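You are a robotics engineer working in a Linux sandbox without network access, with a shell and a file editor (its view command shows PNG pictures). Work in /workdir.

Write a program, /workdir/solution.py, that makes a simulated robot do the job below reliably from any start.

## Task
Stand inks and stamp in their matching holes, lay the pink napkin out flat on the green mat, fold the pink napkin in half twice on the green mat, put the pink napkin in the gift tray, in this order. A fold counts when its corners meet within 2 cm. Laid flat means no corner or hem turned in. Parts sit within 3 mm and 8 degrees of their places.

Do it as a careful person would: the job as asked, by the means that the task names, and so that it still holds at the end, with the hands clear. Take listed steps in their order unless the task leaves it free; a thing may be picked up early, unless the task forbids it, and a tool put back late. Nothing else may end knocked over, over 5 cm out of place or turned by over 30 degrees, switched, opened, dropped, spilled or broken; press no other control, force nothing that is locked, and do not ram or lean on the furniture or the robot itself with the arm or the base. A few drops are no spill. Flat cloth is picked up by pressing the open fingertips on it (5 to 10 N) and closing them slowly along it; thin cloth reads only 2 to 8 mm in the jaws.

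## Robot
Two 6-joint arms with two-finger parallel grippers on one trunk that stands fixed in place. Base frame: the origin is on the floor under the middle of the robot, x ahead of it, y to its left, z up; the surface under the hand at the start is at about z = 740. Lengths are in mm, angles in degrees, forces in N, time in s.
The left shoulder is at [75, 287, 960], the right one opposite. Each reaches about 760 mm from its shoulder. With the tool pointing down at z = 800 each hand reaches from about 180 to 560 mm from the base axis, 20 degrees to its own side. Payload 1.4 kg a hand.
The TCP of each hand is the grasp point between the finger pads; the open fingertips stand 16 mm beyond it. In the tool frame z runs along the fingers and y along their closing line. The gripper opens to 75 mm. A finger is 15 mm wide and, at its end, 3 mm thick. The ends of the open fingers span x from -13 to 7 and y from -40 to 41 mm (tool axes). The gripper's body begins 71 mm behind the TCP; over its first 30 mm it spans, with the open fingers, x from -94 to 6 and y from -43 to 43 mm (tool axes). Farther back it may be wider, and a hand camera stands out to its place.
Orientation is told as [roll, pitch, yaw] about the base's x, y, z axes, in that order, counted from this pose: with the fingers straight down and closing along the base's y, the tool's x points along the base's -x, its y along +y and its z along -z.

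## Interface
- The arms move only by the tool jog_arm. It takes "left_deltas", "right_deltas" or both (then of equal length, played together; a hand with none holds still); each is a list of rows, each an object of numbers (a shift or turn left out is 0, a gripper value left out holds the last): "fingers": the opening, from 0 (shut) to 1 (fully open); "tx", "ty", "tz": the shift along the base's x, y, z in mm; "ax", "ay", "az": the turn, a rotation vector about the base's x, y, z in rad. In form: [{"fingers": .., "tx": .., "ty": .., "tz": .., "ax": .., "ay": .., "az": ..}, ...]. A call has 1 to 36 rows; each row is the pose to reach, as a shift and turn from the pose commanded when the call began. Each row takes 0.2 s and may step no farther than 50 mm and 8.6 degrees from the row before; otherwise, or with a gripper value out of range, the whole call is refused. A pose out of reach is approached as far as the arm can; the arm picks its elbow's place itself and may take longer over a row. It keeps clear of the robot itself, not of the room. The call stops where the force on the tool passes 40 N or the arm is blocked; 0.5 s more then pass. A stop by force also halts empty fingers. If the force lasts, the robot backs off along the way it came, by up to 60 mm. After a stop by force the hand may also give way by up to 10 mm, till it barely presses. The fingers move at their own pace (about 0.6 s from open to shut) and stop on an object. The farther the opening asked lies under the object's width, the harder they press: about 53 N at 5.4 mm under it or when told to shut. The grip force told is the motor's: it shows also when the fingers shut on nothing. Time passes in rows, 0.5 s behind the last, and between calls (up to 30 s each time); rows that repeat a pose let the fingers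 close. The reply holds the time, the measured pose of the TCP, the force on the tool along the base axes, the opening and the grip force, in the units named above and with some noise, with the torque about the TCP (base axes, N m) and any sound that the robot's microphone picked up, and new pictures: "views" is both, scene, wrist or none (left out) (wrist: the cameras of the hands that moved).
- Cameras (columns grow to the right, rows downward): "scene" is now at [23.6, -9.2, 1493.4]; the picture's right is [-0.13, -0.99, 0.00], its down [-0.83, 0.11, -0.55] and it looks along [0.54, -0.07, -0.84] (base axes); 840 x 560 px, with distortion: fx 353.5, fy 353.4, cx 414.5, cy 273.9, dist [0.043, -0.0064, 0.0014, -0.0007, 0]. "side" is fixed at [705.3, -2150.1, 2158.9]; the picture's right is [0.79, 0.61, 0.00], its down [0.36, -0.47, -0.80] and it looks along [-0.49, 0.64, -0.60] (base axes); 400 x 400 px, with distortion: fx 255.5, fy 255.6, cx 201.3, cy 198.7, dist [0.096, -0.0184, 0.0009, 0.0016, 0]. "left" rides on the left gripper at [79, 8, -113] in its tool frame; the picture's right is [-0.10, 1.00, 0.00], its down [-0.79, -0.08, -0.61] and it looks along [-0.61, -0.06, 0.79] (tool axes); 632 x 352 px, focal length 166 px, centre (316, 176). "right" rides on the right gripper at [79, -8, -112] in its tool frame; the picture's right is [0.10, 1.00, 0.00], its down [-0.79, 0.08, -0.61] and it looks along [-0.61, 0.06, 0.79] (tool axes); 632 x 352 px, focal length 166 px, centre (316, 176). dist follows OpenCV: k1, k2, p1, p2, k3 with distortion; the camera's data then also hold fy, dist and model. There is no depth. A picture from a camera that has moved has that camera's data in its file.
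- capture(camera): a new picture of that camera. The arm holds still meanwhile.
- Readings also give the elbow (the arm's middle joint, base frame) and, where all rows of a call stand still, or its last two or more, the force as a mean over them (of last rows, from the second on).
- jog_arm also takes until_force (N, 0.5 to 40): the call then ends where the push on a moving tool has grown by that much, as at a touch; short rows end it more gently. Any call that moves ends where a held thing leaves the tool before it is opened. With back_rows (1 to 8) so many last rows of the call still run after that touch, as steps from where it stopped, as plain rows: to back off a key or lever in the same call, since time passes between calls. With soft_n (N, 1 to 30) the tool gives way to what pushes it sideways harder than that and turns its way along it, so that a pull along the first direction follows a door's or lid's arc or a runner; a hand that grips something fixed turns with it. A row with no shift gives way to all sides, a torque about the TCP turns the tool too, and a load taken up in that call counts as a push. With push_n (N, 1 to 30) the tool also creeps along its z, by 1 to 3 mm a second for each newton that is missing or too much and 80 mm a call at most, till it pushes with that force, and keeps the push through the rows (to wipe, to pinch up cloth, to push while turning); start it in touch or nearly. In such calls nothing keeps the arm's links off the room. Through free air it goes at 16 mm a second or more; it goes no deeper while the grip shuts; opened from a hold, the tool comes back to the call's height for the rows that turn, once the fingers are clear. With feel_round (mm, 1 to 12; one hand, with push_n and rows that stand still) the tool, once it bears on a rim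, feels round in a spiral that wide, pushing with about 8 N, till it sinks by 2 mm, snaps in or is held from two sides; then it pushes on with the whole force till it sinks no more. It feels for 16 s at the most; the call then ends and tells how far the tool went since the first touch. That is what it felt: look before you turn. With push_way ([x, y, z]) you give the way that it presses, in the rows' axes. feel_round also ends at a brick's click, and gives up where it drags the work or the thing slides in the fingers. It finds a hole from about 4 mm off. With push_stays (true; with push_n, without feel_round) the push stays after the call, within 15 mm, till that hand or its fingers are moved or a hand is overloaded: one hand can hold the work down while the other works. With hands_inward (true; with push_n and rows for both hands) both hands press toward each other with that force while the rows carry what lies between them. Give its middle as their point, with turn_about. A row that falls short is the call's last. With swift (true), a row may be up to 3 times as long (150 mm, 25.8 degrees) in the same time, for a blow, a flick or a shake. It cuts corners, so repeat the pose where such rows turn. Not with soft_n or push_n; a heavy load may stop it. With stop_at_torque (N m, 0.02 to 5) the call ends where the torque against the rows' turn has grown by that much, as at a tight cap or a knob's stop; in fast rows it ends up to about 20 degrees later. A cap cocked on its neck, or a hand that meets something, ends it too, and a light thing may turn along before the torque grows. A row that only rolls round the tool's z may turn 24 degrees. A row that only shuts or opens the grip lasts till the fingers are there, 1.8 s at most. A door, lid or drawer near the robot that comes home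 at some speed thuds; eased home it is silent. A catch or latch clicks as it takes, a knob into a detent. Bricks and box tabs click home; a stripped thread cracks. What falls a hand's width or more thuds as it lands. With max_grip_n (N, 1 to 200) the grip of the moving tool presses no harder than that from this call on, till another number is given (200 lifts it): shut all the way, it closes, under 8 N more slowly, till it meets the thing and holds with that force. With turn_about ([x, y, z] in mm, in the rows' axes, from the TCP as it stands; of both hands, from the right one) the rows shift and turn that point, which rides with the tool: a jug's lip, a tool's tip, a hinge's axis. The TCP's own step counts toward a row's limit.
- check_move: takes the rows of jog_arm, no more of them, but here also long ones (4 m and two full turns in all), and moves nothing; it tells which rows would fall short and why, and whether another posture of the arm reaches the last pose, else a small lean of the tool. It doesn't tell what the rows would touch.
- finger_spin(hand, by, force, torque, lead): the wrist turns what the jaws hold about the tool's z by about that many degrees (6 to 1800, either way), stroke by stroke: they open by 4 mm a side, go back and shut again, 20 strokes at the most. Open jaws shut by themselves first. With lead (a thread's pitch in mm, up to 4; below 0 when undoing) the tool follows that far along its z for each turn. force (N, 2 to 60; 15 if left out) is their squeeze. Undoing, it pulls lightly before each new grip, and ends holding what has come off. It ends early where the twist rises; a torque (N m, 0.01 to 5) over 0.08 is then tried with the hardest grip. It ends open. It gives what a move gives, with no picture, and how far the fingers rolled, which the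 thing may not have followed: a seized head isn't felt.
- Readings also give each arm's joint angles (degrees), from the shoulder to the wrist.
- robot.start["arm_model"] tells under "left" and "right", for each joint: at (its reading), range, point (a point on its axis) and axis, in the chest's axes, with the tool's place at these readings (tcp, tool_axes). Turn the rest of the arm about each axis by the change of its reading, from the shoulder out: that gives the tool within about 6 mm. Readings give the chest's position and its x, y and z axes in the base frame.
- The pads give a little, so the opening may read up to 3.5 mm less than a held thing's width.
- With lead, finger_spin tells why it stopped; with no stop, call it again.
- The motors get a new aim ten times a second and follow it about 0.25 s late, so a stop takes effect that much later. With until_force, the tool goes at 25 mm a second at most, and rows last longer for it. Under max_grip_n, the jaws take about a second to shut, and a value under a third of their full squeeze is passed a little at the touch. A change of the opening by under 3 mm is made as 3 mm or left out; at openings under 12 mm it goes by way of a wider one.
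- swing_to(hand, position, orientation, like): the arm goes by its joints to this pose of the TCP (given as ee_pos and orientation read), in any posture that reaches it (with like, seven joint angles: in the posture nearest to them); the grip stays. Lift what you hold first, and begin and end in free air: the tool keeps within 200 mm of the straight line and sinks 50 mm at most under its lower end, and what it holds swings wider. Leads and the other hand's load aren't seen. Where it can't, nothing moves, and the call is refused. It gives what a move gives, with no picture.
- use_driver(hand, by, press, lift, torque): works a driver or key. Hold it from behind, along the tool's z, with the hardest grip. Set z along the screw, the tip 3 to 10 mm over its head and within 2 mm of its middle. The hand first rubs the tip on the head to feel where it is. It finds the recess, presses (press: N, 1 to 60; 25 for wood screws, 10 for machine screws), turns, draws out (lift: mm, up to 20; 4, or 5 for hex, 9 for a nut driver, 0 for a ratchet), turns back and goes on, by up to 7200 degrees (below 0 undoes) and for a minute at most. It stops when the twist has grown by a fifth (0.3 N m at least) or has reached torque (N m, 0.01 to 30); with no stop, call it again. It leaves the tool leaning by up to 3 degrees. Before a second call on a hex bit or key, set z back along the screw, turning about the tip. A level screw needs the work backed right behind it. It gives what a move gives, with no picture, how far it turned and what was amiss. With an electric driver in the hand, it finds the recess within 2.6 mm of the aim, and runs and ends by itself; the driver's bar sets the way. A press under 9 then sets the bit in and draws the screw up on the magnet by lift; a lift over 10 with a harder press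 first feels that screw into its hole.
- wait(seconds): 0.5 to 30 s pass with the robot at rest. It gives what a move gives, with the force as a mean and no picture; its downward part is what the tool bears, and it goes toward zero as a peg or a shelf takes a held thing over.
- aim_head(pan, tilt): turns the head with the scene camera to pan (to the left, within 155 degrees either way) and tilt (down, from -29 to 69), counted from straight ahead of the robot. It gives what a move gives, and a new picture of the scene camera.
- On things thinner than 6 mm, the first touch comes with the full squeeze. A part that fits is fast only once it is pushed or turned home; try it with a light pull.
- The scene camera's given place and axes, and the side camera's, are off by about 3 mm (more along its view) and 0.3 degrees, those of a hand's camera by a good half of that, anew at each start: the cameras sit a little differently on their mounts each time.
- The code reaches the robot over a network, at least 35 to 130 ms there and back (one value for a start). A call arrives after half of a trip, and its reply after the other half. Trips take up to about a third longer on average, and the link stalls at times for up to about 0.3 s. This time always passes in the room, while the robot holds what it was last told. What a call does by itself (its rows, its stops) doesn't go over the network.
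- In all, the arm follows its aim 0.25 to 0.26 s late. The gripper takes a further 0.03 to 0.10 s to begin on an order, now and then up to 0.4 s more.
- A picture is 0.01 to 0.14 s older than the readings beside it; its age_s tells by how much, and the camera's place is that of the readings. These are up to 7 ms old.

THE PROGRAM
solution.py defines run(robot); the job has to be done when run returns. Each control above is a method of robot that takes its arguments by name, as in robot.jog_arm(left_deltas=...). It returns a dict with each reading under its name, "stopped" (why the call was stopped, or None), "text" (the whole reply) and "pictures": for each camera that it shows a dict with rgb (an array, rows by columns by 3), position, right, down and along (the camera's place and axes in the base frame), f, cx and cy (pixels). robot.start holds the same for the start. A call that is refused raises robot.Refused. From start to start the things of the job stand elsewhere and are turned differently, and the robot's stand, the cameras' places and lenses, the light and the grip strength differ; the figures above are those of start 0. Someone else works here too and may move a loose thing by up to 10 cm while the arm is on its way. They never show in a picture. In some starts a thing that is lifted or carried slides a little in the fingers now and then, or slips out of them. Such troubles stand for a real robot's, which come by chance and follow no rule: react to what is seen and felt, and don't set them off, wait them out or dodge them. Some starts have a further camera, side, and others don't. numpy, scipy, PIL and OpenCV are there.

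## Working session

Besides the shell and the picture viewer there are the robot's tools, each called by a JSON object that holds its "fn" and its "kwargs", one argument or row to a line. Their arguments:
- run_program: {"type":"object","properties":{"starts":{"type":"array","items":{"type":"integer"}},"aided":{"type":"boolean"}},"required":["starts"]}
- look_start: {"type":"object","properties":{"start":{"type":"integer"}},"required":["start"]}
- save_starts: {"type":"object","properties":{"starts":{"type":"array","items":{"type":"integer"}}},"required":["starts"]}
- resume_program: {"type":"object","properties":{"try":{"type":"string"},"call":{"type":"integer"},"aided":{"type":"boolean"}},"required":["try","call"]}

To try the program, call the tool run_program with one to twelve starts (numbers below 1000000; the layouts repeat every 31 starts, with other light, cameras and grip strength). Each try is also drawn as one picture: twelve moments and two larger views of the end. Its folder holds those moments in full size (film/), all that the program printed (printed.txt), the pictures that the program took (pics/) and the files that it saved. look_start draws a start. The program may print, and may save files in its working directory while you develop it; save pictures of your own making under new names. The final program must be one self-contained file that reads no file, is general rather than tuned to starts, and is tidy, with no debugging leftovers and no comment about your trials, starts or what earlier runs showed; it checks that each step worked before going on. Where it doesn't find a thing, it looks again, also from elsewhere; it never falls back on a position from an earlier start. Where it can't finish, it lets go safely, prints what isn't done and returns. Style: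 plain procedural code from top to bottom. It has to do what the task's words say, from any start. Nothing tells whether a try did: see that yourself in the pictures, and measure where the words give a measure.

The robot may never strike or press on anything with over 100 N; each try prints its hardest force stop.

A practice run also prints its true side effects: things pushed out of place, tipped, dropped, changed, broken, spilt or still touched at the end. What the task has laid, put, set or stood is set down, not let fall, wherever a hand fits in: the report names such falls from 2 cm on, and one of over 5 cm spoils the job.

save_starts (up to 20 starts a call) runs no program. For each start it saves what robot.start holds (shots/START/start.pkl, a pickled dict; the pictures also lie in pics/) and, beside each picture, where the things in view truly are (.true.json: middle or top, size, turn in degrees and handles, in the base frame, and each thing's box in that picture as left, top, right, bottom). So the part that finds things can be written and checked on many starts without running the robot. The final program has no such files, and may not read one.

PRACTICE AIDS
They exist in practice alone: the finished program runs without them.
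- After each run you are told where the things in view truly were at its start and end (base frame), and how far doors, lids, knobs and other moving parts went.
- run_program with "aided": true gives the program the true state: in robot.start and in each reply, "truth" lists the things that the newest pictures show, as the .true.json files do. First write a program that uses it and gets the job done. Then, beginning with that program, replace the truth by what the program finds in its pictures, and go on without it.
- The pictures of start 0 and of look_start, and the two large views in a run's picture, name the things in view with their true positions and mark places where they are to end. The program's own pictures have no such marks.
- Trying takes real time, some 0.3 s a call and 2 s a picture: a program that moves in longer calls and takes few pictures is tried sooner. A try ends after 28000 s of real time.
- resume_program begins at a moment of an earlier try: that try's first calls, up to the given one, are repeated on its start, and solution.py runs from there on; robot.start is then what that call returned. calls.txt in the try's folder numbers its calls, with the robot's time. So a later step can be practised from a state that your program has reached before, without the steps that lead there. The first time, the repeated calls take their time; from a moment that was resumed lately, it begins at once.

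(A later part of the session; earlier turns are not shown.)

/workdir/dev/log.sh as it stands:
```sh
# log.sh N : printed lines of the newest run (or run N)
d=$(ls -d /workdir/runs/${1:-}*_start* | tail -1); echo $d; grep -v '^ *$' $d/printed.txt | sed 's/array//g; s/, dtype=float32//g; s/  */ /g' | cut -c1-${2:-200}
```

```bash
cd /workdir; for r in 035 036 037 038 039 040 041 042 043 044 045 046; do echo "== $r"; grep -v '^ *$' runs/${r}_start2/printed.txt | sed 's/array//g; s/, dtype=float32//g; s/  */ /g' | grep -v ' open ' | grep 'pinch\|shift\|JUDGE\|RESULT\|hanging\|stopped' | cut -c1-260 | head -12; done; cat dev/exp27.py
```

```text
== 035
[440 712s r20] GRAB (22, 8, 10, 4, 1) f 10.2 w 4.6 tips 11.2 shift [-3. -1. -9. -7.9]
[456 735s r69] GRAB (30, 8, 10, 4, 1) f 15.9 w 6.2 tips 18.6 shift [ 0.1 0. -0.9 -1. ]
[472 764s r132] GRAB (22, 8, 10, 4, 0) f 14.9 w 2.2 tips 7.0 shift [-2. -1. -3.8 -2.8]
[488 786s r173] GRAB (16, 8, 15, 2, 1) f 20.2 w 0.0 tips 3.1 shift [0. 0. 0. 0.]
[496 796s r198] RESULT end [16 11 19 20 31 10] [179 141 161 162] [160 176] 157 {'taut': 4, 'opening': 36, 'drag': 35, 'inset': 4, 'turn': 0}
== 036
[405 654s r11] GRAB (30, 8, 10, 4, 1) f 9.9 w 7.7 tips 8.0 shift [0. 0. 0. 5.]
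[421 677s r51] GRAB (40, 8, 10, 4, 1) f 10.3 w 8.6 tips 24.6 shift [ 0. 0. -1.1 23. ]
[437 704s r114] GRAB (24, 8, 10, 4, 1) f 8.4 w 1.5 tips 11.7 shift [ 0. 0. -8.9 11.2]
[452 726s r169] GRAB (34, 8, 10, 4, 1) f 10.5 w 1.5 tips 22.7 shift [ 0. 0. 3.8 19.6]
[460 736s r206] RESULT end [ 5 13 255 269 256 268] [166 325 159 271] [317 165] 216 {'taut': 4, 'opening': 36, 'drag': 35, 'inset': 4, 'turn': 0}
== 037
[453 734s r250] RESULT end [ 23 29 269 303 284 288] [165 317 159 303] [172 319] 222 {'taut': 4, 'opening': 36, 'drag': 35, 'inset': 4, 'turn': 0}
== 038
[447 735s r217] RESULT end [ 16 26 256 286 268 275] [167 317 156 288] [176 316] 218 {'taut': 4, 'opening': 36, 'drag': 35, 'inset': 4, 'turn': 0}
== 039
[454 749s r257] RESULT end [ 13 26 273 287 274 286] [163 317 157 287] [315 169] 219 {'taut': 4, 'opening': 36, 'drag': 35, 'inset': 4, 'turn': 0}
== 040
stopped: stopped in row 5 (right hand): the held thing left the tool; the commanded pose is now the measured one
stopped: stopped in row 1 (right hand): the held thing left the tool; the commanded pose is now the measured one
[453 744s r226] RESULT end [ 10 32 271 295 276 291] [152 320 166 295] [320 172] 221 {'taut': 4, 'opening': 36, 'drag': 35, 'inset': 4, 'turn': 0}
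== 041
[410 670s r156] pinch [('right', ([ 512.4, -125.8, 0.3, 6. ]))] [([-1. , -1.2, 28.1])] [([-0.6, -3.2])] [2.0]
[413 674s r176] shift right [[ 12. 13. 16. 16.]
stopped: stopped in row 16 (left hand): the arm was blocked; the commanded pose is now the measured one
[422 695s r253] pinch [('left', ([ 393.9, -126.4, 0.3, 21. ]))] [([-1.1, 1.3, 3.1])] [([-1. , 0.4])] [2.2]
[425 698s r264] shift left [[-7. -2. -6. -7.]
[448 752s r498] RESULT fold2 [16 11 9 18 7 3] [150 155 155 158] [158 160] 154 {'far': 18, 'near': 16, 'h1': 16, 'opening': 34, 'taut': 3, 'force': {'left': 24, 'right': 24}, 'descent': ((250, 168), (130, 126), (30, 24), (0, 12)), 'more': (1, 2, 3, 0)}
== 042
stopped: stopped in row 2 (left hand): the force on the tool passed its limit at 42 N (the readings are from after the stop); the commanded pose is now the measured one
== 043
stopped: stopped in row 4 (left hand): the force on the tool passed its limit at 40 N (the readings are from after the stop); the commanded pose is now the measured one
[489 824s r218] RESULT tray [30 5 32 5 2 33] [163 170 154 157] [171 164] 160 {'trail': 10, 'inside': 30}
[508 853s r264] RESULT home [30 5 32 4 3 32] [160 170 157 154] [163 170] 159 {'trail': 10, 'inside': 30}
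== 044
[477 798s r66] right f [0.2, -1.5, 24.5] [-10.2, -1.0, 21.4] w 5.1 tips [ 9.7 -60.6] [ 18.6 -56.3] 0.9 shift [[-11.0, 2.0, 2.0, 4.0], [-8.0, 2.0, 2.0, 1.0]]
[485 810s r106] left f [0.3, 0.5, 3.0] [-7.0, 4.3, 8.1] w 2.2 tips [ 8.1 59.4] [21.6 56.7] 1.2 shift [[9.0, 9.0, 7.0, 7.0], [1.0, 1.0, -2.0, -1.0]]
[504 844s r199] right f [1.2, -2.6, 19.3] [-11.4, -1.6, 25.6] w 1.1 tips [ 12.8 -60.5] [ 15.8 -58.2] 1.7 shift [[-18.0, -1.0, -1.0, -1.0], [-8.0, -2.0, -2.0, -1.0]]
[512 856s r234] left f [1.0, 0.7, 9.1] [-6.7, 4.7, 7.2] w 0.0 tips [ 6.4 65. ] [20.5 56.3] 2.0 shift [[5.0, -0.0, 1.0, 3.0], [6.0, 5.0, 4.0, 3.0]]
stopped: stopped in row 5 (right hand): the held thing left the tool; the commanded pose is now the measured one
== 045
[409 669s r56] pinch [('right', ([ 512.4, -123. , 0.2, 6. ]))] [([-1.5, -2.5, 27.4])] [([-0.9, -4.6])] [2.2]
[412 673s r72] shift right [[ 23. 15. 15. 17.]
[422 689s r126] pinch [('left', ([ 394.6, -123.5, 0.2, 21. ]))] [([-1.8, 4.3, 14.2])] [([-1.6, 3.5])] [2.0]
[425 692s r135] shift left [[ -9. -11. -9. -13.]
[438 715s r225] RESULT fold2 [20 12 19 7 5 19] [157 160 157 152] [163 159] 155 {'far': 18, 'near': 16, 'h1': 16, 'opening': 34, 'taut': 3, 'force': {'left': 8, 'right': 24}, 'descent': ((240, 168), (130, 126), (40, 26), (0, 14)), 'shift': 3, 'leans': (34, -17)
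== 046
stopped: stopped in row 22 (right hand): the arm was blocked (hand on something outside); the commanded pose is now the measured one
[448 743s r247] right f [0.8, -1.8, 5.1] [-1.3, 3.1, 0.8] lower tip [-55.3 -86.3] -5.7 shift [[0.0, 0.0, 0.0, 0.0], [0.0, 0.0, 0.0, 0.0]]
[451 749s r253] right w 0.0 shift [[0.0, 0.0, 0.0, 0.0], [0.0, 0.0, 0.0, 0.0]]
stopped: stopped in row 10 (left hand): the force on the tool passed its limit at 40 N (the readings are from after the stop); the commanded pose is now the measured one
[459 763s r262] left f [-0.9, 0.3, 6.8] [-2.9, 1.3, 2.8] lower tip [-9.5 49. ] -0.9 shift [[0.0, 0.0, 0.0, 0.0], [0.0, 0.0, 0.0, 0.0]]
[462 766s r273] left w 2.0 shift [[-2.0, 1.0, -1.0, -1.0], [-6.0, -5.0, -6.0, -4.0]]
def run(robot):
    S=restore(robot);rng=np.random.default_rng(VARIANT[0])
    try:
        line=look_at_napkin(S);C0=corners(S)
        for off,(force,mode,inset,opening) in zip((-104,104,-52,52,0),VARIANT[1]):
            C=corners(S)
            spot=np.array([C0[:,0].mean()-2+inset,C[:,1].mean()+off+rng.uniform(-4,4)])
            b={'right':(spot,0,stance(S,'right',spot,0,opening)[1])}
            come_down(S,b,opening);press(S,b,force);f=S['reply']['right_force'][2];before=nap()
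            if mode=='rows': ok=grip(S,{'right':np.linspace(opening,0,8)[1:]},rows=7,max_grip_n=200)
            if mode=='fast': ok=grip(S,{'right':0},rows=1,max_grip_n=200)
            if mode=='slow': ok=grip(S,{'right':0},rows=1,max_grip_n=7.5)
            d=(nap()-before)[:,1];w=width(S,'right');press(S,b,force)
            grip(S,{'right':np.linspace(0,opening,6)[1:]},rows=6,max_grip_n=200);move(S,over(b,40),step=14,hold=1)
            say('PINCH',off,force,mode,inset,opening,'f',f,ok,'w',w,'top',d[2]-d[1],'bottom',d[3]-d[0],'slip',d[0]-d[1],d[2]-d[3],'after',(nap()-before)[:,1])
        shown(S,'end')
    except Exception: print(traceback.format_exc())
    print(' \n'*1100)
```

```bash
cd /workdir; for r in 034 041 045; do echo "== $r"; grep -v '^ *$' runs/${r}_start2/printed.txt | sed 's/array//g; s/, dtype=float32//g; s/  */ /g' | grep -v ' open ' | cut -c1-200 | head -22; done; grep -h PINCH runs/0[23]*/printed.txt | sed 's/  */ /g' | cut -c1-170
```

```text
== 034
[381 603s r3] fold once [ 390. -124.5 0. ] 136.36122667910797
[391 628s r45] pinch [('left', ([430.3, 4.2, -90.3, 3. ])), ('right', ([ 429. , -268.5, 89.7, 3. ]))] [([-0.9, -2.6, 12. ]), ([-1.4, -0.4, 11.3])] [([-1.3, -2.1]), ([-2.1, -0.3])] [2.2, 1.8]
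[400 648s r101] RESULT fold1 [ 13 6 310 310 307 313] [155 313 149 318] [320 157] 218 {'far': 24, 'near': 20, 'h1': 30, 'h2': 4, 'opening': 40, 'taut': 3}
[400 648s r101] checkpoint once
[407 662s r131] pinch [('left', ([ 398.1, -126.3, 0.3, 21. ]))] [([-0.8, 1.7, 11.1])] [([-0.5, 2.6])] [1.5]
[423 683s r198] fold again [ 330. -109.5 0.2] 54.14592
[432 701s r262] RESULT fold2 [23 54 10 53 13 62] [153 154 163 154] [171 157] 154 {'far': 24, 'near': 20, 'h1': 30, 'h2': 4, 'opening': 40, 'taut': 3}
[432 701s r262] checkpoint twice
== 041
[410 670s r156] pinch [('right', ([ 512.4, -125.8, 0.3, 6. ]))] [([-1. , -1.2, 28.1])] [([-0.6, -3.2])] [2.0]
[413 674s r176] shift right [[ 12. 13. 16. 16.]
 [-22. -21. 24. 28.]]
stopped: stopped in row 16 (left hand): the arm was blocked; the commanded pose is now the measured one
[422 695s r253] pinch [('left', ([ 393.9, -126.4, 0.3, 21. ]))] [([-1.1, 1.3, 3.1])] [([-1. , 0.4])] [2.2]
[425 698s r264] shift left [[-7. -2. -6. -7.]
 [ 0. -2. 0. 0.]]
[427 700s r276] fold again [ 330. -109.5 0.2] 59.210087
[430 712s r328] [10 15 5 19 5 10]
[434 720s r366] again 1 [[136, -76], [125, -75], [130, -77], [117, -81]] [11 13 5 19 6 9]
[437 728s r400] again 2 [[126, -68], [107, -69], [108, -73], [102, -72]] [18 6 4 23 17 5]
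[440 736s r438] again 3 [[134, -76], [120, -77], [127, -78], [116, -81]] [14 10 7 18 8 5]
[443 745s r479] again 0 [[133, -76], [116, -80], [127, -79], [115, -82]] [17 12 10 19 7 3]
[448 752s r498] RESULT fold2 [16 11 9 18 7 3] [150 155 155 158] [158 160] 154 {'far': 18, 'near': 16, 'h1': 16, 'opening': 34, 'taut': 3, 'force': {'left': 24, 'right': 24}, 'descent': ((250, 168), (1
[448 752s r498] checkpoint twice
== 045
[409 669s r56] pinch [('right', ([ 512.4, -123. , 0.2, 6. ]))] [([-1.5, -2.5, 27.4])] [([-0.9, -4.6])] [2.2]
[412 673s r72] shift right [[ 23. 15. 15. 17.]
 [-31. -20. 27. 33.]]
[422 689s r126] pinch [('left', ([ 394.6, -123.5, 0.2, 21. ]))] [([-1.8, 4.3, 14.2])] [([-1.6, 3.5])] [2.0]
[425 692s r135] shift left [[ -9. -11. -9. -13.]
 [ -1. -3. -3. -5.]]
[427 694s r147] fold again [ 395. -109.5 0.2] 58.905968 [[153, 178, 48, 23], [109, 136, 53, 23], [15, 36, 48, 25], [17, 24, 44, 20]]
[430 706s r198] laid True [[119.0, 112.0, 123.0, 111.0], [-83.0, -63.0, -79.0, -82.0]] 21
[438 715s r225] RESULT fold2 [20 12 19 7 5 19] [157 160 157 152] [163 159] 155 {'far': 18, 'near': 16, 'h1': 16, 'opening': 34, 'taut': 3, 'force': {'left': 8, 'right': 24}, 'descent': ((240, 168), (1
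[438 715s r225] [[119.0, 112.0, 123.0, 111.0], [-82.0, -63.0, -79.0, -82.0]] [[127.0, 132.0, -26.0, -30.0], [-84.0, 77.0, 77.0, -76.0]]
[438 715s r225] checkpoint twice
[415 678s r93] PINCH 6 34 w 1.5 shift [ -4. -17. 32. 3.] lifted [ -4. -34. 45. 3.] after [ -3. -28. 52. 4.] [32 67]
[409 660s r12] PINCH 0.5 3.1 749.1 w 7.7 shift [0. 0. 0. 0.] after [0. 0. 0. 0.] [5 9]
[418 677s r37] PINCH 14 18.9 740.9 w 24.2 shift [-7. -7. 4. 4.] after [-9. -9. 10. 10.] [ 5 10]
[425 689s r58] PINCH 2 8.2 741.9 w 7.3 shift [-2. -4. 6. 6.] after [-2. -3. 5. 5.] [6 9]
[434 703s r80] PINCH 24 29.5 740.0 w 9.0 shift [-5. -7. 1. 2.] after [-4. -6. 0. 1.] [7 7]
[440 713s r103] PINCH 6 13.5 741.6 w 7.3 shift [ -7. -12. -5. -4.] after [ 2. -1. -5. -4.] [8 7]
[449 731s r155] PINCH 30 32.9 735.8 w 19.8 shift [-1. -3. -1. -1.] after [ 3. -1. -2. -1.] [12 7]
[458 744s r180] PINCH 0.0 1.2 746.1 w 7.5 shift [0. 0. 0. 0.] after [ 0. 0. 0. -1.] [11 7]
[467 757s r217] PINCH 9 17.5 741.4 w 8.6 shift [-8. -8. 0. -1.] after [-5. -5. 1. -1.] [8 9]
[476 769s r244] PINCH 0.5 3.8 748.9 w 7.5 shift [ 0. -2. 0. 0.] after [ 0. -1. 0. 0.] [9 9]
[485 788s r295] PINCH 14 22.1 740.8 w 6.8 shift [ -4. -13. -1. 0.] after [ 0. -5. -1. 0.] [14 8]
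[494 802s r322] PINCH 2 3.8 744.7 w 7.5 shift [ 3. 3. -1. 0.] after [ 5. 10. 0. 0.] [ 8 10]
[502 816s r348] PINCH 24 29.8 738.8 w 8.8 shift [-6. -4. 8. 2.] after [-6. -4. 5. 0.] [ 8 12]
[511 829s r373] PINCH 6 11.3 741.4 w 7.7 shift [ -2. -11. -1. 0.] after [ 2. -5. -1. 0.] [16 12]
[519 841s r394] PINCH 30 33.6 735.8 w 24.2 shift [ 0. -1. 0. 0.] after [-6. -6. 2. -1.] [16 14]
[528 854s r411] PINCH 0.0 2.0 750.5 w 8.1 shift [0. 0. 0. 0.] after [0. 0. 0. 0.] [16 14]
[537 867s r436] PINCH 9 18.0 740.7 w 9.9 shift [-4. -3. 5. 0.] after [-3. -2. 4. 0.] [15 18]
[410 661s r36] PINCH -104 8 fast 20 34 f 12.6 True w 1.8 top 42.0 bottom 9.0 slip 6.0 27.0 after [ -5. -11. -2. -2.]
[420 677s r73] PINCH 104 3 slow 20 34 f 5.9 True w 2.0 top 16.0 bottom 4.0 slip 9.0 3.0 after [1. 5. 4. 1.]
[431 693s r116] PINCH -52 3 rows 10 34 f 7.9 True w 1.8 top 18.0 bottom 5.0 slip 1.0 12.0 after [-3. -4. 12. 0.]
[442 712s r173] PINCH 52 26 slow 10 34 f 31.1 True w 29.9 top -1.0 bottom 0.0 slip 0.0 -1.0 after [ -3. -15. -5. -2.]
[451 731s r246] PINCH 0 16 fast 10 34 f 22.3 True w 2.2 top 3.0 bottom 3.0 slip -1.0 1.0 after [0. 1. 5. 3.]
[410 662s r44] PINCH -104 3 slow 10 34 f 3.2 True w 2.2 top 18.0 bottom 3.0 slip 7.0 8.0 after [ -3. -10. -3. 4.]
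[420 678s r81] PINCH 104 3 slow 10 34 f 4.5 True w 2.0 top 14.0 bottom 3.0 slip 9.0 2.0 after [ 0. -7. 0. -2.]
[428 699s r135] PINCH -52 26 rows 20 34 f 30.7 True w 4.6 top 22.0 bottom 23.0 slip -4.0 3.0 after [-13. -8. -4. -5.]
[436 720s r187] PINCH 52 16 rows 20 34 f 22.5 True w 5.3 top 15.0 bottom 18.0 slip -3.0 0.0 after [-8. -6. 1. 0.]
[445 732s r214] PINCH 0 3 fast 20 34 f 8.1 True w 1.8 top 25.0 bottom 6.0 slip 4.0 15.0 after [ 1. -3. 23. 7.]
[410 663s r43] PINCH -104 26 slow 10 34 f 29.9 True w 29.7 top 3.0 bottom 3.0 slip 0.0 0.0 after [ -3. -10. -7. 2.]
[421 688s r101] PINCH 104 16 rows 20 34 f 21.2 True w 4.8 top 20.0 bottom 6.0 slip 6.0 8.0 after [-4. 6. 15. 2.]
[431 704s r137] PINCH -52 16 slow 10 34 f 21.3 True w 12.1 top 10.0 bottom 2.0 slip -1.0 9.0 after [ 3. 3. 10. -2.]
[442 723s r185] PINCH 52 16 slow 10 34 f 20.9 True w 8.1 top 21.0 bottom 21.0 slip 4.0 -4.0 after [-2. 0. 4. 8.]
[452 746s r254] PINCH 0 26 rows 10 34 f 31.0 True w 6.2 top 13.0 bottom 16.0 slip 2.0 -5.0 after [-3. -5. 4. 8.]
```

```bash
cd /workdir; for n in 28 29 30 33; do echo "=== $n"; head -c 2600 dev/exp$n.py; done; cat runs/053_start0/calls.txt | sed -n 484,500p | cut -c1-200
```

```text
=== 28
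def run(robot):
    S=restore(robot)
    def T(tag): say(tag,{k:v for k,v in DEV['truth']['gift tray'].items() if k not in('name','box','size')},[DEV['truth'][NAMES[c]]['foot_top_z'][0] for c in HOLES],[DEV['truth'][NAMES[c]]['tilt'] for c in HOLES],DEV['truth']['gift tray_top']['top'],S['reply']['left_force'],miss(S,'left'))
    try:
        for u,v,shift,turn in ((-103,-45,(0,110),20),(103,-45,(0,-110),-20),(103,-20,(0,60),0)):
            look_for_tray(S);T('before')
            spot=from_frame(S['tray'],[u,v],0)[:2];bearing=heading(spot-arm_base('left'));yaw=bearing+wrap(np.degrees(S['tray'][2])+90-bearing,180)
            goal=S['tray']+np.r_[shift,np.radians(turn)];end=from_frame(goal,[u,v],0)[:2]
            moved=dict(S,tray=S['tray']+[2000,0,0]);c=[stance(moved,'left',spot,yaw,22),stance(dict(moved,feet={}),'left',end,yaw+turn,22)];say(spot,yaw,c);lean=max(c[0][1],c[1][1])
            R=tool(yaw,lean);R2=tool(yaw+turn,lean)
            travel(S,'left',tips_at(at(spot,RIM_Z+15),R),hold=1,fingers={'left':22});settle(S,['left'],2,3)
            move(S,{'left':tips_at(at(spot,RIM_Z-16),R)},step=10,hold=1);settle(S,['left'],2.5,2)
            grip(S,{'left':[14,7,0,0]},rows=4);T('gripped %.1f'%width(S,'left'))
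            for z in (-8,0,10):
                move(S,{'left':tips_at(at(spot,RIM_Z+z),R)},step=5,hold=2);settle(S,['left'],2.5,2);T('lift %d'%(z+16))
            keep(S,head_picture(S),'lifted')
            move(S,{'left':tips_at(at(end,RIM_Z+10),R2)},step=8,turn=2,hold=2);settle(S,['left'],3,2);T('moved');keep(S,head_picture(S),'moved')
            move(S,{'left':tips_at(at(end,RIM_Z-18),R2)},step=5,hold=2);let_go(S,'left',22);T('down');look_for_tray(S);say('error',(S['tray']-goal)*[1,1,57.3])
    except Exception: print(traceback.format_exc())
    print(' \n'*1100)
=== 29
def run(robot):
    S=restore(robot);S['F']=dict(dict(trail=10,inside=30),**VARIANT)
    try:
        line=look_at_napkin(S,z=CLOTH_Z+6);say(gaps())
        ok=put_in_tray(S,line);say('laid',ok,gaps(),to_frame(S['last'],nap()).astype(int).tolist());keep(S,head_picture(S),'laid')
        release(S,opening=26,height=10);line=shown(S,'tray');say(to_frame(S['last'],nap()).astype(int).tolist(),to_frame(S['last'],four_corners(line)).astype(int).tolist(),within_floor(S,line).min());checkpoint(S,'in')
        move_tray(S,S['tray home'],loaded=True);shown(S,'home')
    except Exception: print(traceback.format_exc())
    print(' \n'*1100)
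=== 30
def grab(S,edge,side,aside,lean,inside=30,out=10,roll=0,force=4,follow=1,rows=6,dz=2,then=None):
    turn=-90*SIDES[side];opening=inside+out;up=opening/2*np.sin(np.radians(roll));half=opening/2*np.cos(np.radians(roll))
    bite=lambda a:{side:(from_frame(edge,[a,aside],0)[:2],np.degrees(edge[2])+turn,lean,-np.sign(turn)*roll)}
    pr=lambda s:pressing(S,side,over(bite(half-out+follow*half*s),dz+up*(1-s))[side],force)
    come_down(S,bite(half-out),opening,up+15);a=nap()
    move(S,{side:[over(bite(half-out),dz+up)[side],pr(0)]},step=10,hold=2);f=S['reply'][side+'_force'];p0=to_frame(edge,tips(S,side));p,R=hand(S,side);z0=(p+TIP*R[:,2]-MAT_Z)[2]
    keep(S,hand_picture(S,side),'grabbed')
    if not move(S,{side:[pr(s) for s in np.linspace(0,1,rows+1)[1:]]},hold=2,fingers={side:np.linspace(opening,0,rows+1)[1:]}): grip(S,{side:0})
    p,R=hand(S,side);p1=to_frame(edge,tips(S,side))
    say(side,'f',f,S['reply'][side+'_force'],'w',width(S,side),'tips',p0,z0.round(1),p1,(p+TIP*R[:,2]-MAT_Z)[2].round(1),'shift',(to_frame(edge,nap())-to_frame(edge,a)).T.round().tolist())
    keep(S,hand_picture(S,side),'grabbed')
    hold=aside,turn,then or lean,roll
    move(S,strung(S,edge,p1[0],10,{side:hold}),hold=1)
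    return p1[0],hold
def cycle(S,V):
    line=look_at_napkin(S,z=CLOTH_Z+6);edge=fold_edge(line);say('==',V);say('before',to_frame(edge,nap()).T.round().tolist(),gaps().max())
    got={side:grab(S,edge,side,**V[side[0]]) for side in V.get('order',('left','right'))}
    x=np.mean([g[0] for g in got.values()]);holds={s:g[1] for s,g in got.items()}
    later={s:(h[0],h[1],V.get('leans',(32,20))[s=='right'],V.get('trail',30)) for s,h in holds.items()}
    sweep(S,[strung(S,edge,a,h,holds) for a,h in ((x,25),(90,120))]+[strung(S,edge,240,190,later)],step=24,hold=3)
    say('hang',to_frame(edge,nap()).T.round().tolist(),932-nap()[:,2],[width(S,s) for s in SIDES])
    lay_doubled(S,np.r_[from_frame(edge,[45,0],0)[:2],edge[2]],later,((220,187),(130,137),(30,31),(0,14)))
    release(S,opening=26,height=14);S['tag']='after';line=look_at_napkin(S,z=CLOTH_Z+6);say('AFTER',to_frame(fold_edge(line),nap()).T.round().tolist(),gaps().max())
def run(robot):
    S=restore(robot);S['F']=dict(trail=10)
    try:
        for V in VARIANT:
            cycle(S,V)
            if gaps().max()>35: break
    except Exception: print(traceback.format_exc())
    print(' \n'*1100)
=== 33
def grab(S,edge,side,aside,lean,inside=30,out=10,roll=0,force=4,follow=1,rows=6,dz=2,then=None):
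    turn=-90*SIDES[side];opening=inside+out;up=opening/2*np.sin(np.radians(roll));half=opening/2*np.cos(np.radians(roll))
    bite=lambda a:{side:(from_frame(edge,[a,aside],0)[:2],np.degrees(edge[2])+turn,lean,-np.sign(turn)*roll)}
    pr=lambda s:pressing(S,side,over(bite(half-out+follow*half*s),dz+up*(1-s))[side],force)
    come_down(S,bite(half-out),opening,up+15);a=nap()
    move(S,{side:[over(bite(half-out),dz+up)[side],pr(0)]},step=10,hold=2);f=S['reply'][side+'_force'];p0=to_frame(edge,tips(S,side));p,R=hand(S,side);z0=(p+TIP*R[:,2]-MAT_Z)[2]
    keep(S,hand_picture(S,side),'grabbed')
    if not move(S,{side:[pr(s) for s in np.linspace(0,1,rows+1)[1:]]},hold=2,fingers={side:np.linspace(opening,0,rows+1)[1:]}): grip(S,{side:0})
    p,R=hand(S,side);p1=to_frame(edge,tips(S,side))
    say(side,'f',f,S['reply'][side+'_force'],'w',width(S,side),'tips',p0,z0.round(1),p1,(p+TIP*R[:,2]-MAT_Z)[2].round(1),'shift',(to_frame(edge,nap())-to_frame(edge,a)).T.round().tolist())
    keep(S,hand_picture(S,side),'grabbed')
    hold=aside,turn,then or lean,roll
    move(S,strung(S,edge,p1[0],10,{side:hold}),hold=1)
    return p1[0],hold
def cycle(S,V):
    line=look_at_napkin(S,z=CLOTH_Z+6);edge=fold_edge(line);say('==',V);say('before',to_frame(edge,nap()).T.round().tolist(),gaps().max())
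    x,hold=grab(S,edge,'left',0,6,**V['g'])
    P=lambda a,h,t:strung(S,edge,a,h,{'left':hold[:3]+(t,)})['left']
    for path in V['paths']:
        move(S,{'left':[P(*p) for p in path]},step=V.get('step',20),hold=3)
        say('at',path[-1],to_frame(edge,nap()).T.round().tolist(),nap()[:,2]-742,width(S,'left'),gaps().max())
        if path is V['paths'][0]: keep(S,hand_picture(S,'left'),'grabbed');
    release(S,['left'],opening=26,height=10);S['tag']='after';line=look_at_napkin(S,z=CLOTH_Z+6);say('AFTER',to_frame(fold_edge(line),nap()).T.round().tolist(),gaps().max())
def run(robot):
    S=restore(robot);S['F']=dict(trail=10)
    try:
        for V in VARIANT:
            cycle(S,V)
            if gaps().max()>35: break
    except Exception: print(traceback.format_exc())
    print(' \n'*1100)
484 812.3 s jog_arm
485 813.2 s jog_arm
486 814.2 s jog_arm
487 815.2 s jog_arm
488 818.3 s jog_arm
489 820.7 s jog_arm
490 824.1 s jog_arm
491 827.1 s jog_arm
492 829.5 s jog_arm
493 832.0 s jog_arm
494 834.6 s jog_arm
495 835.6 s jog_arm
496 836.5 s jog_arm
497 840.1 s jog_arm
498 841.1 s jog_arm
499 842.3 s jog_arm
500 843.2 s jog_arm
```

```bash
cd /workdir; cat dev/exp36.py dev/exp35.py dev/pk.py dev/tv.py dev/plan.py; ls runs/052_start2 runs/024_start2 | head -60; grep -v '^ *$' runs/052_start2/printed.txt | sed 's/array//g; s/, dtype=float32//g; s/  */ /g' | grep -v ' open ' | cut -c1-220 | tail -8; head -5 runs/052_start2/calls.txt
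```

```text
def run(robot):
    S=restore(robot)
    D=[((202,174),(142,138),(30,24),(0,12)),((240,168),(130,126),(40,26),(0,14)),((260,168),(150,110),(60,26),(0,14)),((240,175),(200,150),(90,30),(0,14))]
    try:
        line=look_at_napkin(S);bites=middle_bites(S,line);start,half=abreast(bites['left'][0],bites['right'][0])
        say('flat',to_frame(start,corners(S)).T.round().tolist(),half)
        H=lambda taut,trail:{side:(sign*(half+taut),-90*sign,bites[side][2],trail) for side,sign in SIDES.items()}
        frames=frames_round(S,[0]);frame=best_frame(S,frames,oblong(-5,200,160),[],4.0,np.hypot(frames[:,0]-350,frames[:,1])/5)
        pinch(S,bites);sweep(S,[strung(S,start,0,HANG,H(6,0))],step=26,hold=3);say('up',to_frame(start,corners(S)).T.round().tolist(),nap()[:,2]-742)
        for k,(d,taut,trail) in enumerate(VARIANT):
            holds=H(taut,trail)
            if k==0: swing_over(S,start,frame,holds,holds,D[d])
            else: sweep(S,[strung(S,frame,100,130,holds),strung(S,frame,D[d][0][0]-40,200,holds),strung(S,frame,*D[d][0],holds)],step=30,hold=3)
            lay_doubled(S,frame,holds,D[d]);say('LAID',d,taut,trail,to_frame(frame,corners(S)).T.round().tolist(),gaps()[:2],[round(margin(S,s,*S['aim'][s])) for s in SIDES],[width(S,s) for s in SIDES])
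            keep(S,head_picture(S),'after')
        release(S,opening=26,height=14);line=shown(S,'after');say(to_frame(frame,corners(S)).T.round().tolist(),to_frame(frame,four_corners(line)).T.round().tolist());checkpoint(S,'once')
    except Exception: print(traceback.format_exc())
    print(' \n'*1100)
def run(robot):
    S=restore(robot);S['F']=dict({'inside':(22,27,32),'nip force':2.5,'tow':((175,50),(100,52),(20,36),(-50,20),(-108,16))},**VARIANT)
    try:
        line=look_at_napkin(S,z=CLOTH_Z+6);say(gaps())
        if 'way' in S: tow_into_tray(S,closed_corner(line),S['way'])
        else: put_in_tray(S,line)
        line=shown(S,'after');say(to_frame(S['last'],nap()).astype(int).tolist(),to_frame(S['last'],four_corners(line)).astype(int).tolist(),within_floor(S,line).min());checkpoint(S,'in')
    except Exception: print(traceback.format_exc())
    print(' \n'*1100)
# pk.py out cols scale crop files...   montage of kept pictures
import sys,pickle,cv2,numpy as np
out,cols,sc=sys.argv[1],int(sys.argv[2]),float(sys.argv[3])
crop=None if sys.argv[4]=='-' else list(map(int,sys.argv[4].split(',')))
ims=[]
for f in sys.argv[5:]:
    pic=pickle.load(open(f,'rb'))[0];im=pic['rgb'][:,:,::-1]
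    if 'side' in pic:
        if crop: im=im[crop[1]:crop[3],crop[0]:crop[2]]
        s=sc
    else:
        im=im[90:430,200:660];s=sc*((crop[3]-crop[1]) if crop else 352)/340
    im=cv2.resize(im,None,fx=s,fy=s,interpolation=cv2.INTER_CUBIC if s>1 else cv2.INTER_AREA)
    cv2.putText(im,f.split('/')[-1][:-4],(4,14),0,0.5,(0,255,255),1);ims.append(im)
H=max(i.shape[0] for i in ims);W=max(i.shape[1] for i in ims)
M=np.zeros(((len(ims)+cols-1)//cols*H,cols*W,3),np.uint8)
for k,i in enumerate(ims): M[k//cols*H:k//cols*H+i.shape[0],k%cols*W:k%cols*W+i.shape[1]]=i
cv2.imwrite(out,M)
# tv.py out cols size scale files...
exec(open('/workdir/dev/lib.py').read())
r=[topview(f,int(sys.argv[3]),float(sys.argv[4])) for f in sys.argv[5:]]
montage(sys.argv[1],[a[0] for a in r],int(sys.argv[2]),[a[2] for a in r])
# planning check on ideal outlines for extreme mats
import sys,pickle,numpy as np,os
src=open('/workdir/solution.py').read();G={};exec(compile(src,'solution.py','exec'),G);globals().update({k:v for k,v in G.items() if not k.startswith('__')})
os.chdir('/tmp/x');S0=pickle.load(open('/workdir/runs/045_start2/ck_twice.pkl','rb'))[0]
LOG=[]
def fmove(S,paths,**k):
    for side,p in paths.items():
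        for pose in (p if isinstance(p,list) else [p]):
            LOG.append((side,margin(S,side,*pose),room(S,side,pose,hand_points(20)),pose[0].round()));S['aim'][side]=pose
    return True
G.update(move=fmove,settle=lambda *a,**k:None,grip=lambda *a,**k:True,hand=lambda S,s:S['aim'][s],width=lambda S,s:2.0,say=lambda *a:None,pressing=lambda S,s,p,f:p,miss=lambda S,s:np.zeros(3),keep=lambda *a:None)
def rep(tag,*a):
    print('  ',tag,*a,[(s,int(min(l[1] for l in LOG if l[0]==s)),int(min(l[2] for l in LOG if l[0]==s))) for s in SIDES if any(l[0]==s for l in LOG)]);print('      ',[(l[0][0],int(l[1]),int(l[2]),l[3].tolist()) for l in LOG if l[1]<2 or l[2]<3][:5]) if any(l[1]<2 or l[2]<3 for l in LOG) else 0;LOG.clear()
def box(fr,a,b,h): return resampled(from_frame(fr,oblong(a,b,h),0)[:,:2])
for mx,my,t in [(375,-100,(10,230,-149)),(375,100,(60,290,20)),(525,-100,(-40,300,90)),(525,100,(0,280,-90)),(450,0,(0,300,170)),(450,100,(0,300,0))]:
    S=dict(S0,mat=np.array([mx,my,0.]),model={s:np.zeros(15) for s in SIDES},aim={s:parked(s) for s in SIDES},reply={'left_force':[0,0,0],'right_force':[0,0,0]})
    S=with_tray(S,np.array([mx+t[0],my+t[1],np.radians(t[2])]));print(mx,my,t);G['move_tray']=lambda S,g,w:(print('   park',g*[1,1,57.3],wall_grip(S,g)[0]),S.update(with_tray(S,g)));make_room(S)
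    fp=flat_place(S,-1);fold_once(S,box(fp,-158,158,158));rep('once',fp[:2],S['last'])
    S['aim']={s:parked(s) for s in SIDES};fold_again(S,box(S['last'],-20,137,158));rep('again',S['last']*[1,1,57.3])
    line=box(S['last']+[0,0,-0.03],-28,130,79);print('   off mat',off_rim(S['mat'],line).max().round());S['aim']={s:parked(s) for s in SIDES}
    c=closed_corner(line);fr,sl=dock(S,c);print('   dock',fr*[1,1,57.3],sl,'swerve',wrap(np.degrees(lane(fr,sl)[2]-c[2])).round(),'faults',tray_faults(S,fr[None]).round(),'grip',[round(min(wall_grip(S,f)[0],999)) for f in way_between(S['tray'],fr,4)[1:]])
    S=with_tray(S,fr);nip(S,c,19);rep('nip');fmove(S,{'left':[towing(S,lane(fr,sl),*st) for st in TOW]});rep('tow')
runs/024_start2:
calls.txt
ck_flat0.pkl
ck_flat1.pkl
ck_flat2.pkl
ck_once0.pkl
ck_once1.pkl
ck_once2.pkl
ck_parts.pkl
ck_ready.pkl
ck_twice0.pkl
ck_twice1.pkl
film
film.png
p029_head_survey.pkl
p031_right_blue.pkl
p037_right_blue.pkl
p041_right_held.pkl
p048_head_survey.pkl
p050_left_blue.pkl
p058_left_blue.pkl
p062_left_held.pkl
p065_left_hole.pkl
p068_left_hole.pkl
p082_head_survey.pkl
p084_right_red.pkl
p089_right_red.pkl
p093_right_held.pkl
p100_head_survey.pkl
p102_left_red.pkl
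p109_left_red.pkl
p115_left_held.pkl
p118_left_hole.pkl
p121_left_hole.pkl
p133_head_survey.pkl
p135_right_yellow.pkl
p143_right_yellow.pkl
p149_right_held.pkl
p156_head_survey.pkl
p158_left_yellow.pkl
p165_left_yellow.pkl
p170_left_held.pkl
p173_left_hole.pkl
p176_left_hole.pkl
p189_head_survey.pkl
p191_right_green.pkl
p197_right_green.pkl
p201_right_held.pkl
p208_head_survey.pkl
p210_left_green.pkl
p218_left_green.pkl
p221_left_held.pkl
p224_left_hole.pkl
p227_left_hole.pkl
p239_head_survey.pkl
p241_right_brown.pkl
p248_right_brown.pkl
p251_right_held.pkl
p258_head_survey.pkl
p269_left_brown.pkl
[407 670s r174] LAID 2 6 40 [[139.0, 140.0, 136.0, 133.0], [152.0, 151.0, -158.0, -157.0]] [1 6] [53, 13] [2.2, 1.8]
[411 679s r197] LAID 3 6 40 [[136.0, 137.0, 137.0, 134.0], [155.0, 154.0, -155.0, -156.0]] [1 6] [53, 13] [2.2, 1.8]
[415 688s r223] LAID 1 2 40 [[133.0, 135.0, 136.0, 132.0], [157.0, 155.0, -154.0, -155.0]] [2 7] [53, 13] [2.2, 1.8]
[419 697s r251] LAID 1 10 40 [[138.0, 140.0, 135.0, 131.0], [153.0, 152.0, -157.0, -158.0]] [2 7] [53, 12] [2.2, 1.8]
[423 706s r279] LAID 1 6 40 [[135.0, 137.0, 133.0, 129.0], [152.0, 151.0, -158.0, -159.0]] [2 7] [53, 13] [2.2, 1.8]
[429 715s r298] RESULT after [ 2 6 309 311 310 310] [156 313 153 318] [319 161] 221 {'taut': 4, 'opening': 36, 'drag': 35, 'inset': 4, 'turn': 0}
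[429 715s r298] [[134.0, 136.0, 133.0, 130.0], [152.0, 151.0, -158.0, -159.0]] [[135.0, 136.0, -18.0, -21.0], [-160.0, 154.0, 157.0, -161.0]]
[429 715s r298] checkpoint once
1 2.2 s jog_arm
2 3.4 s aim_head
3 6.8 s jog_arm
4 7.5 s jog_arm
5 10.4 s jog_arm
```

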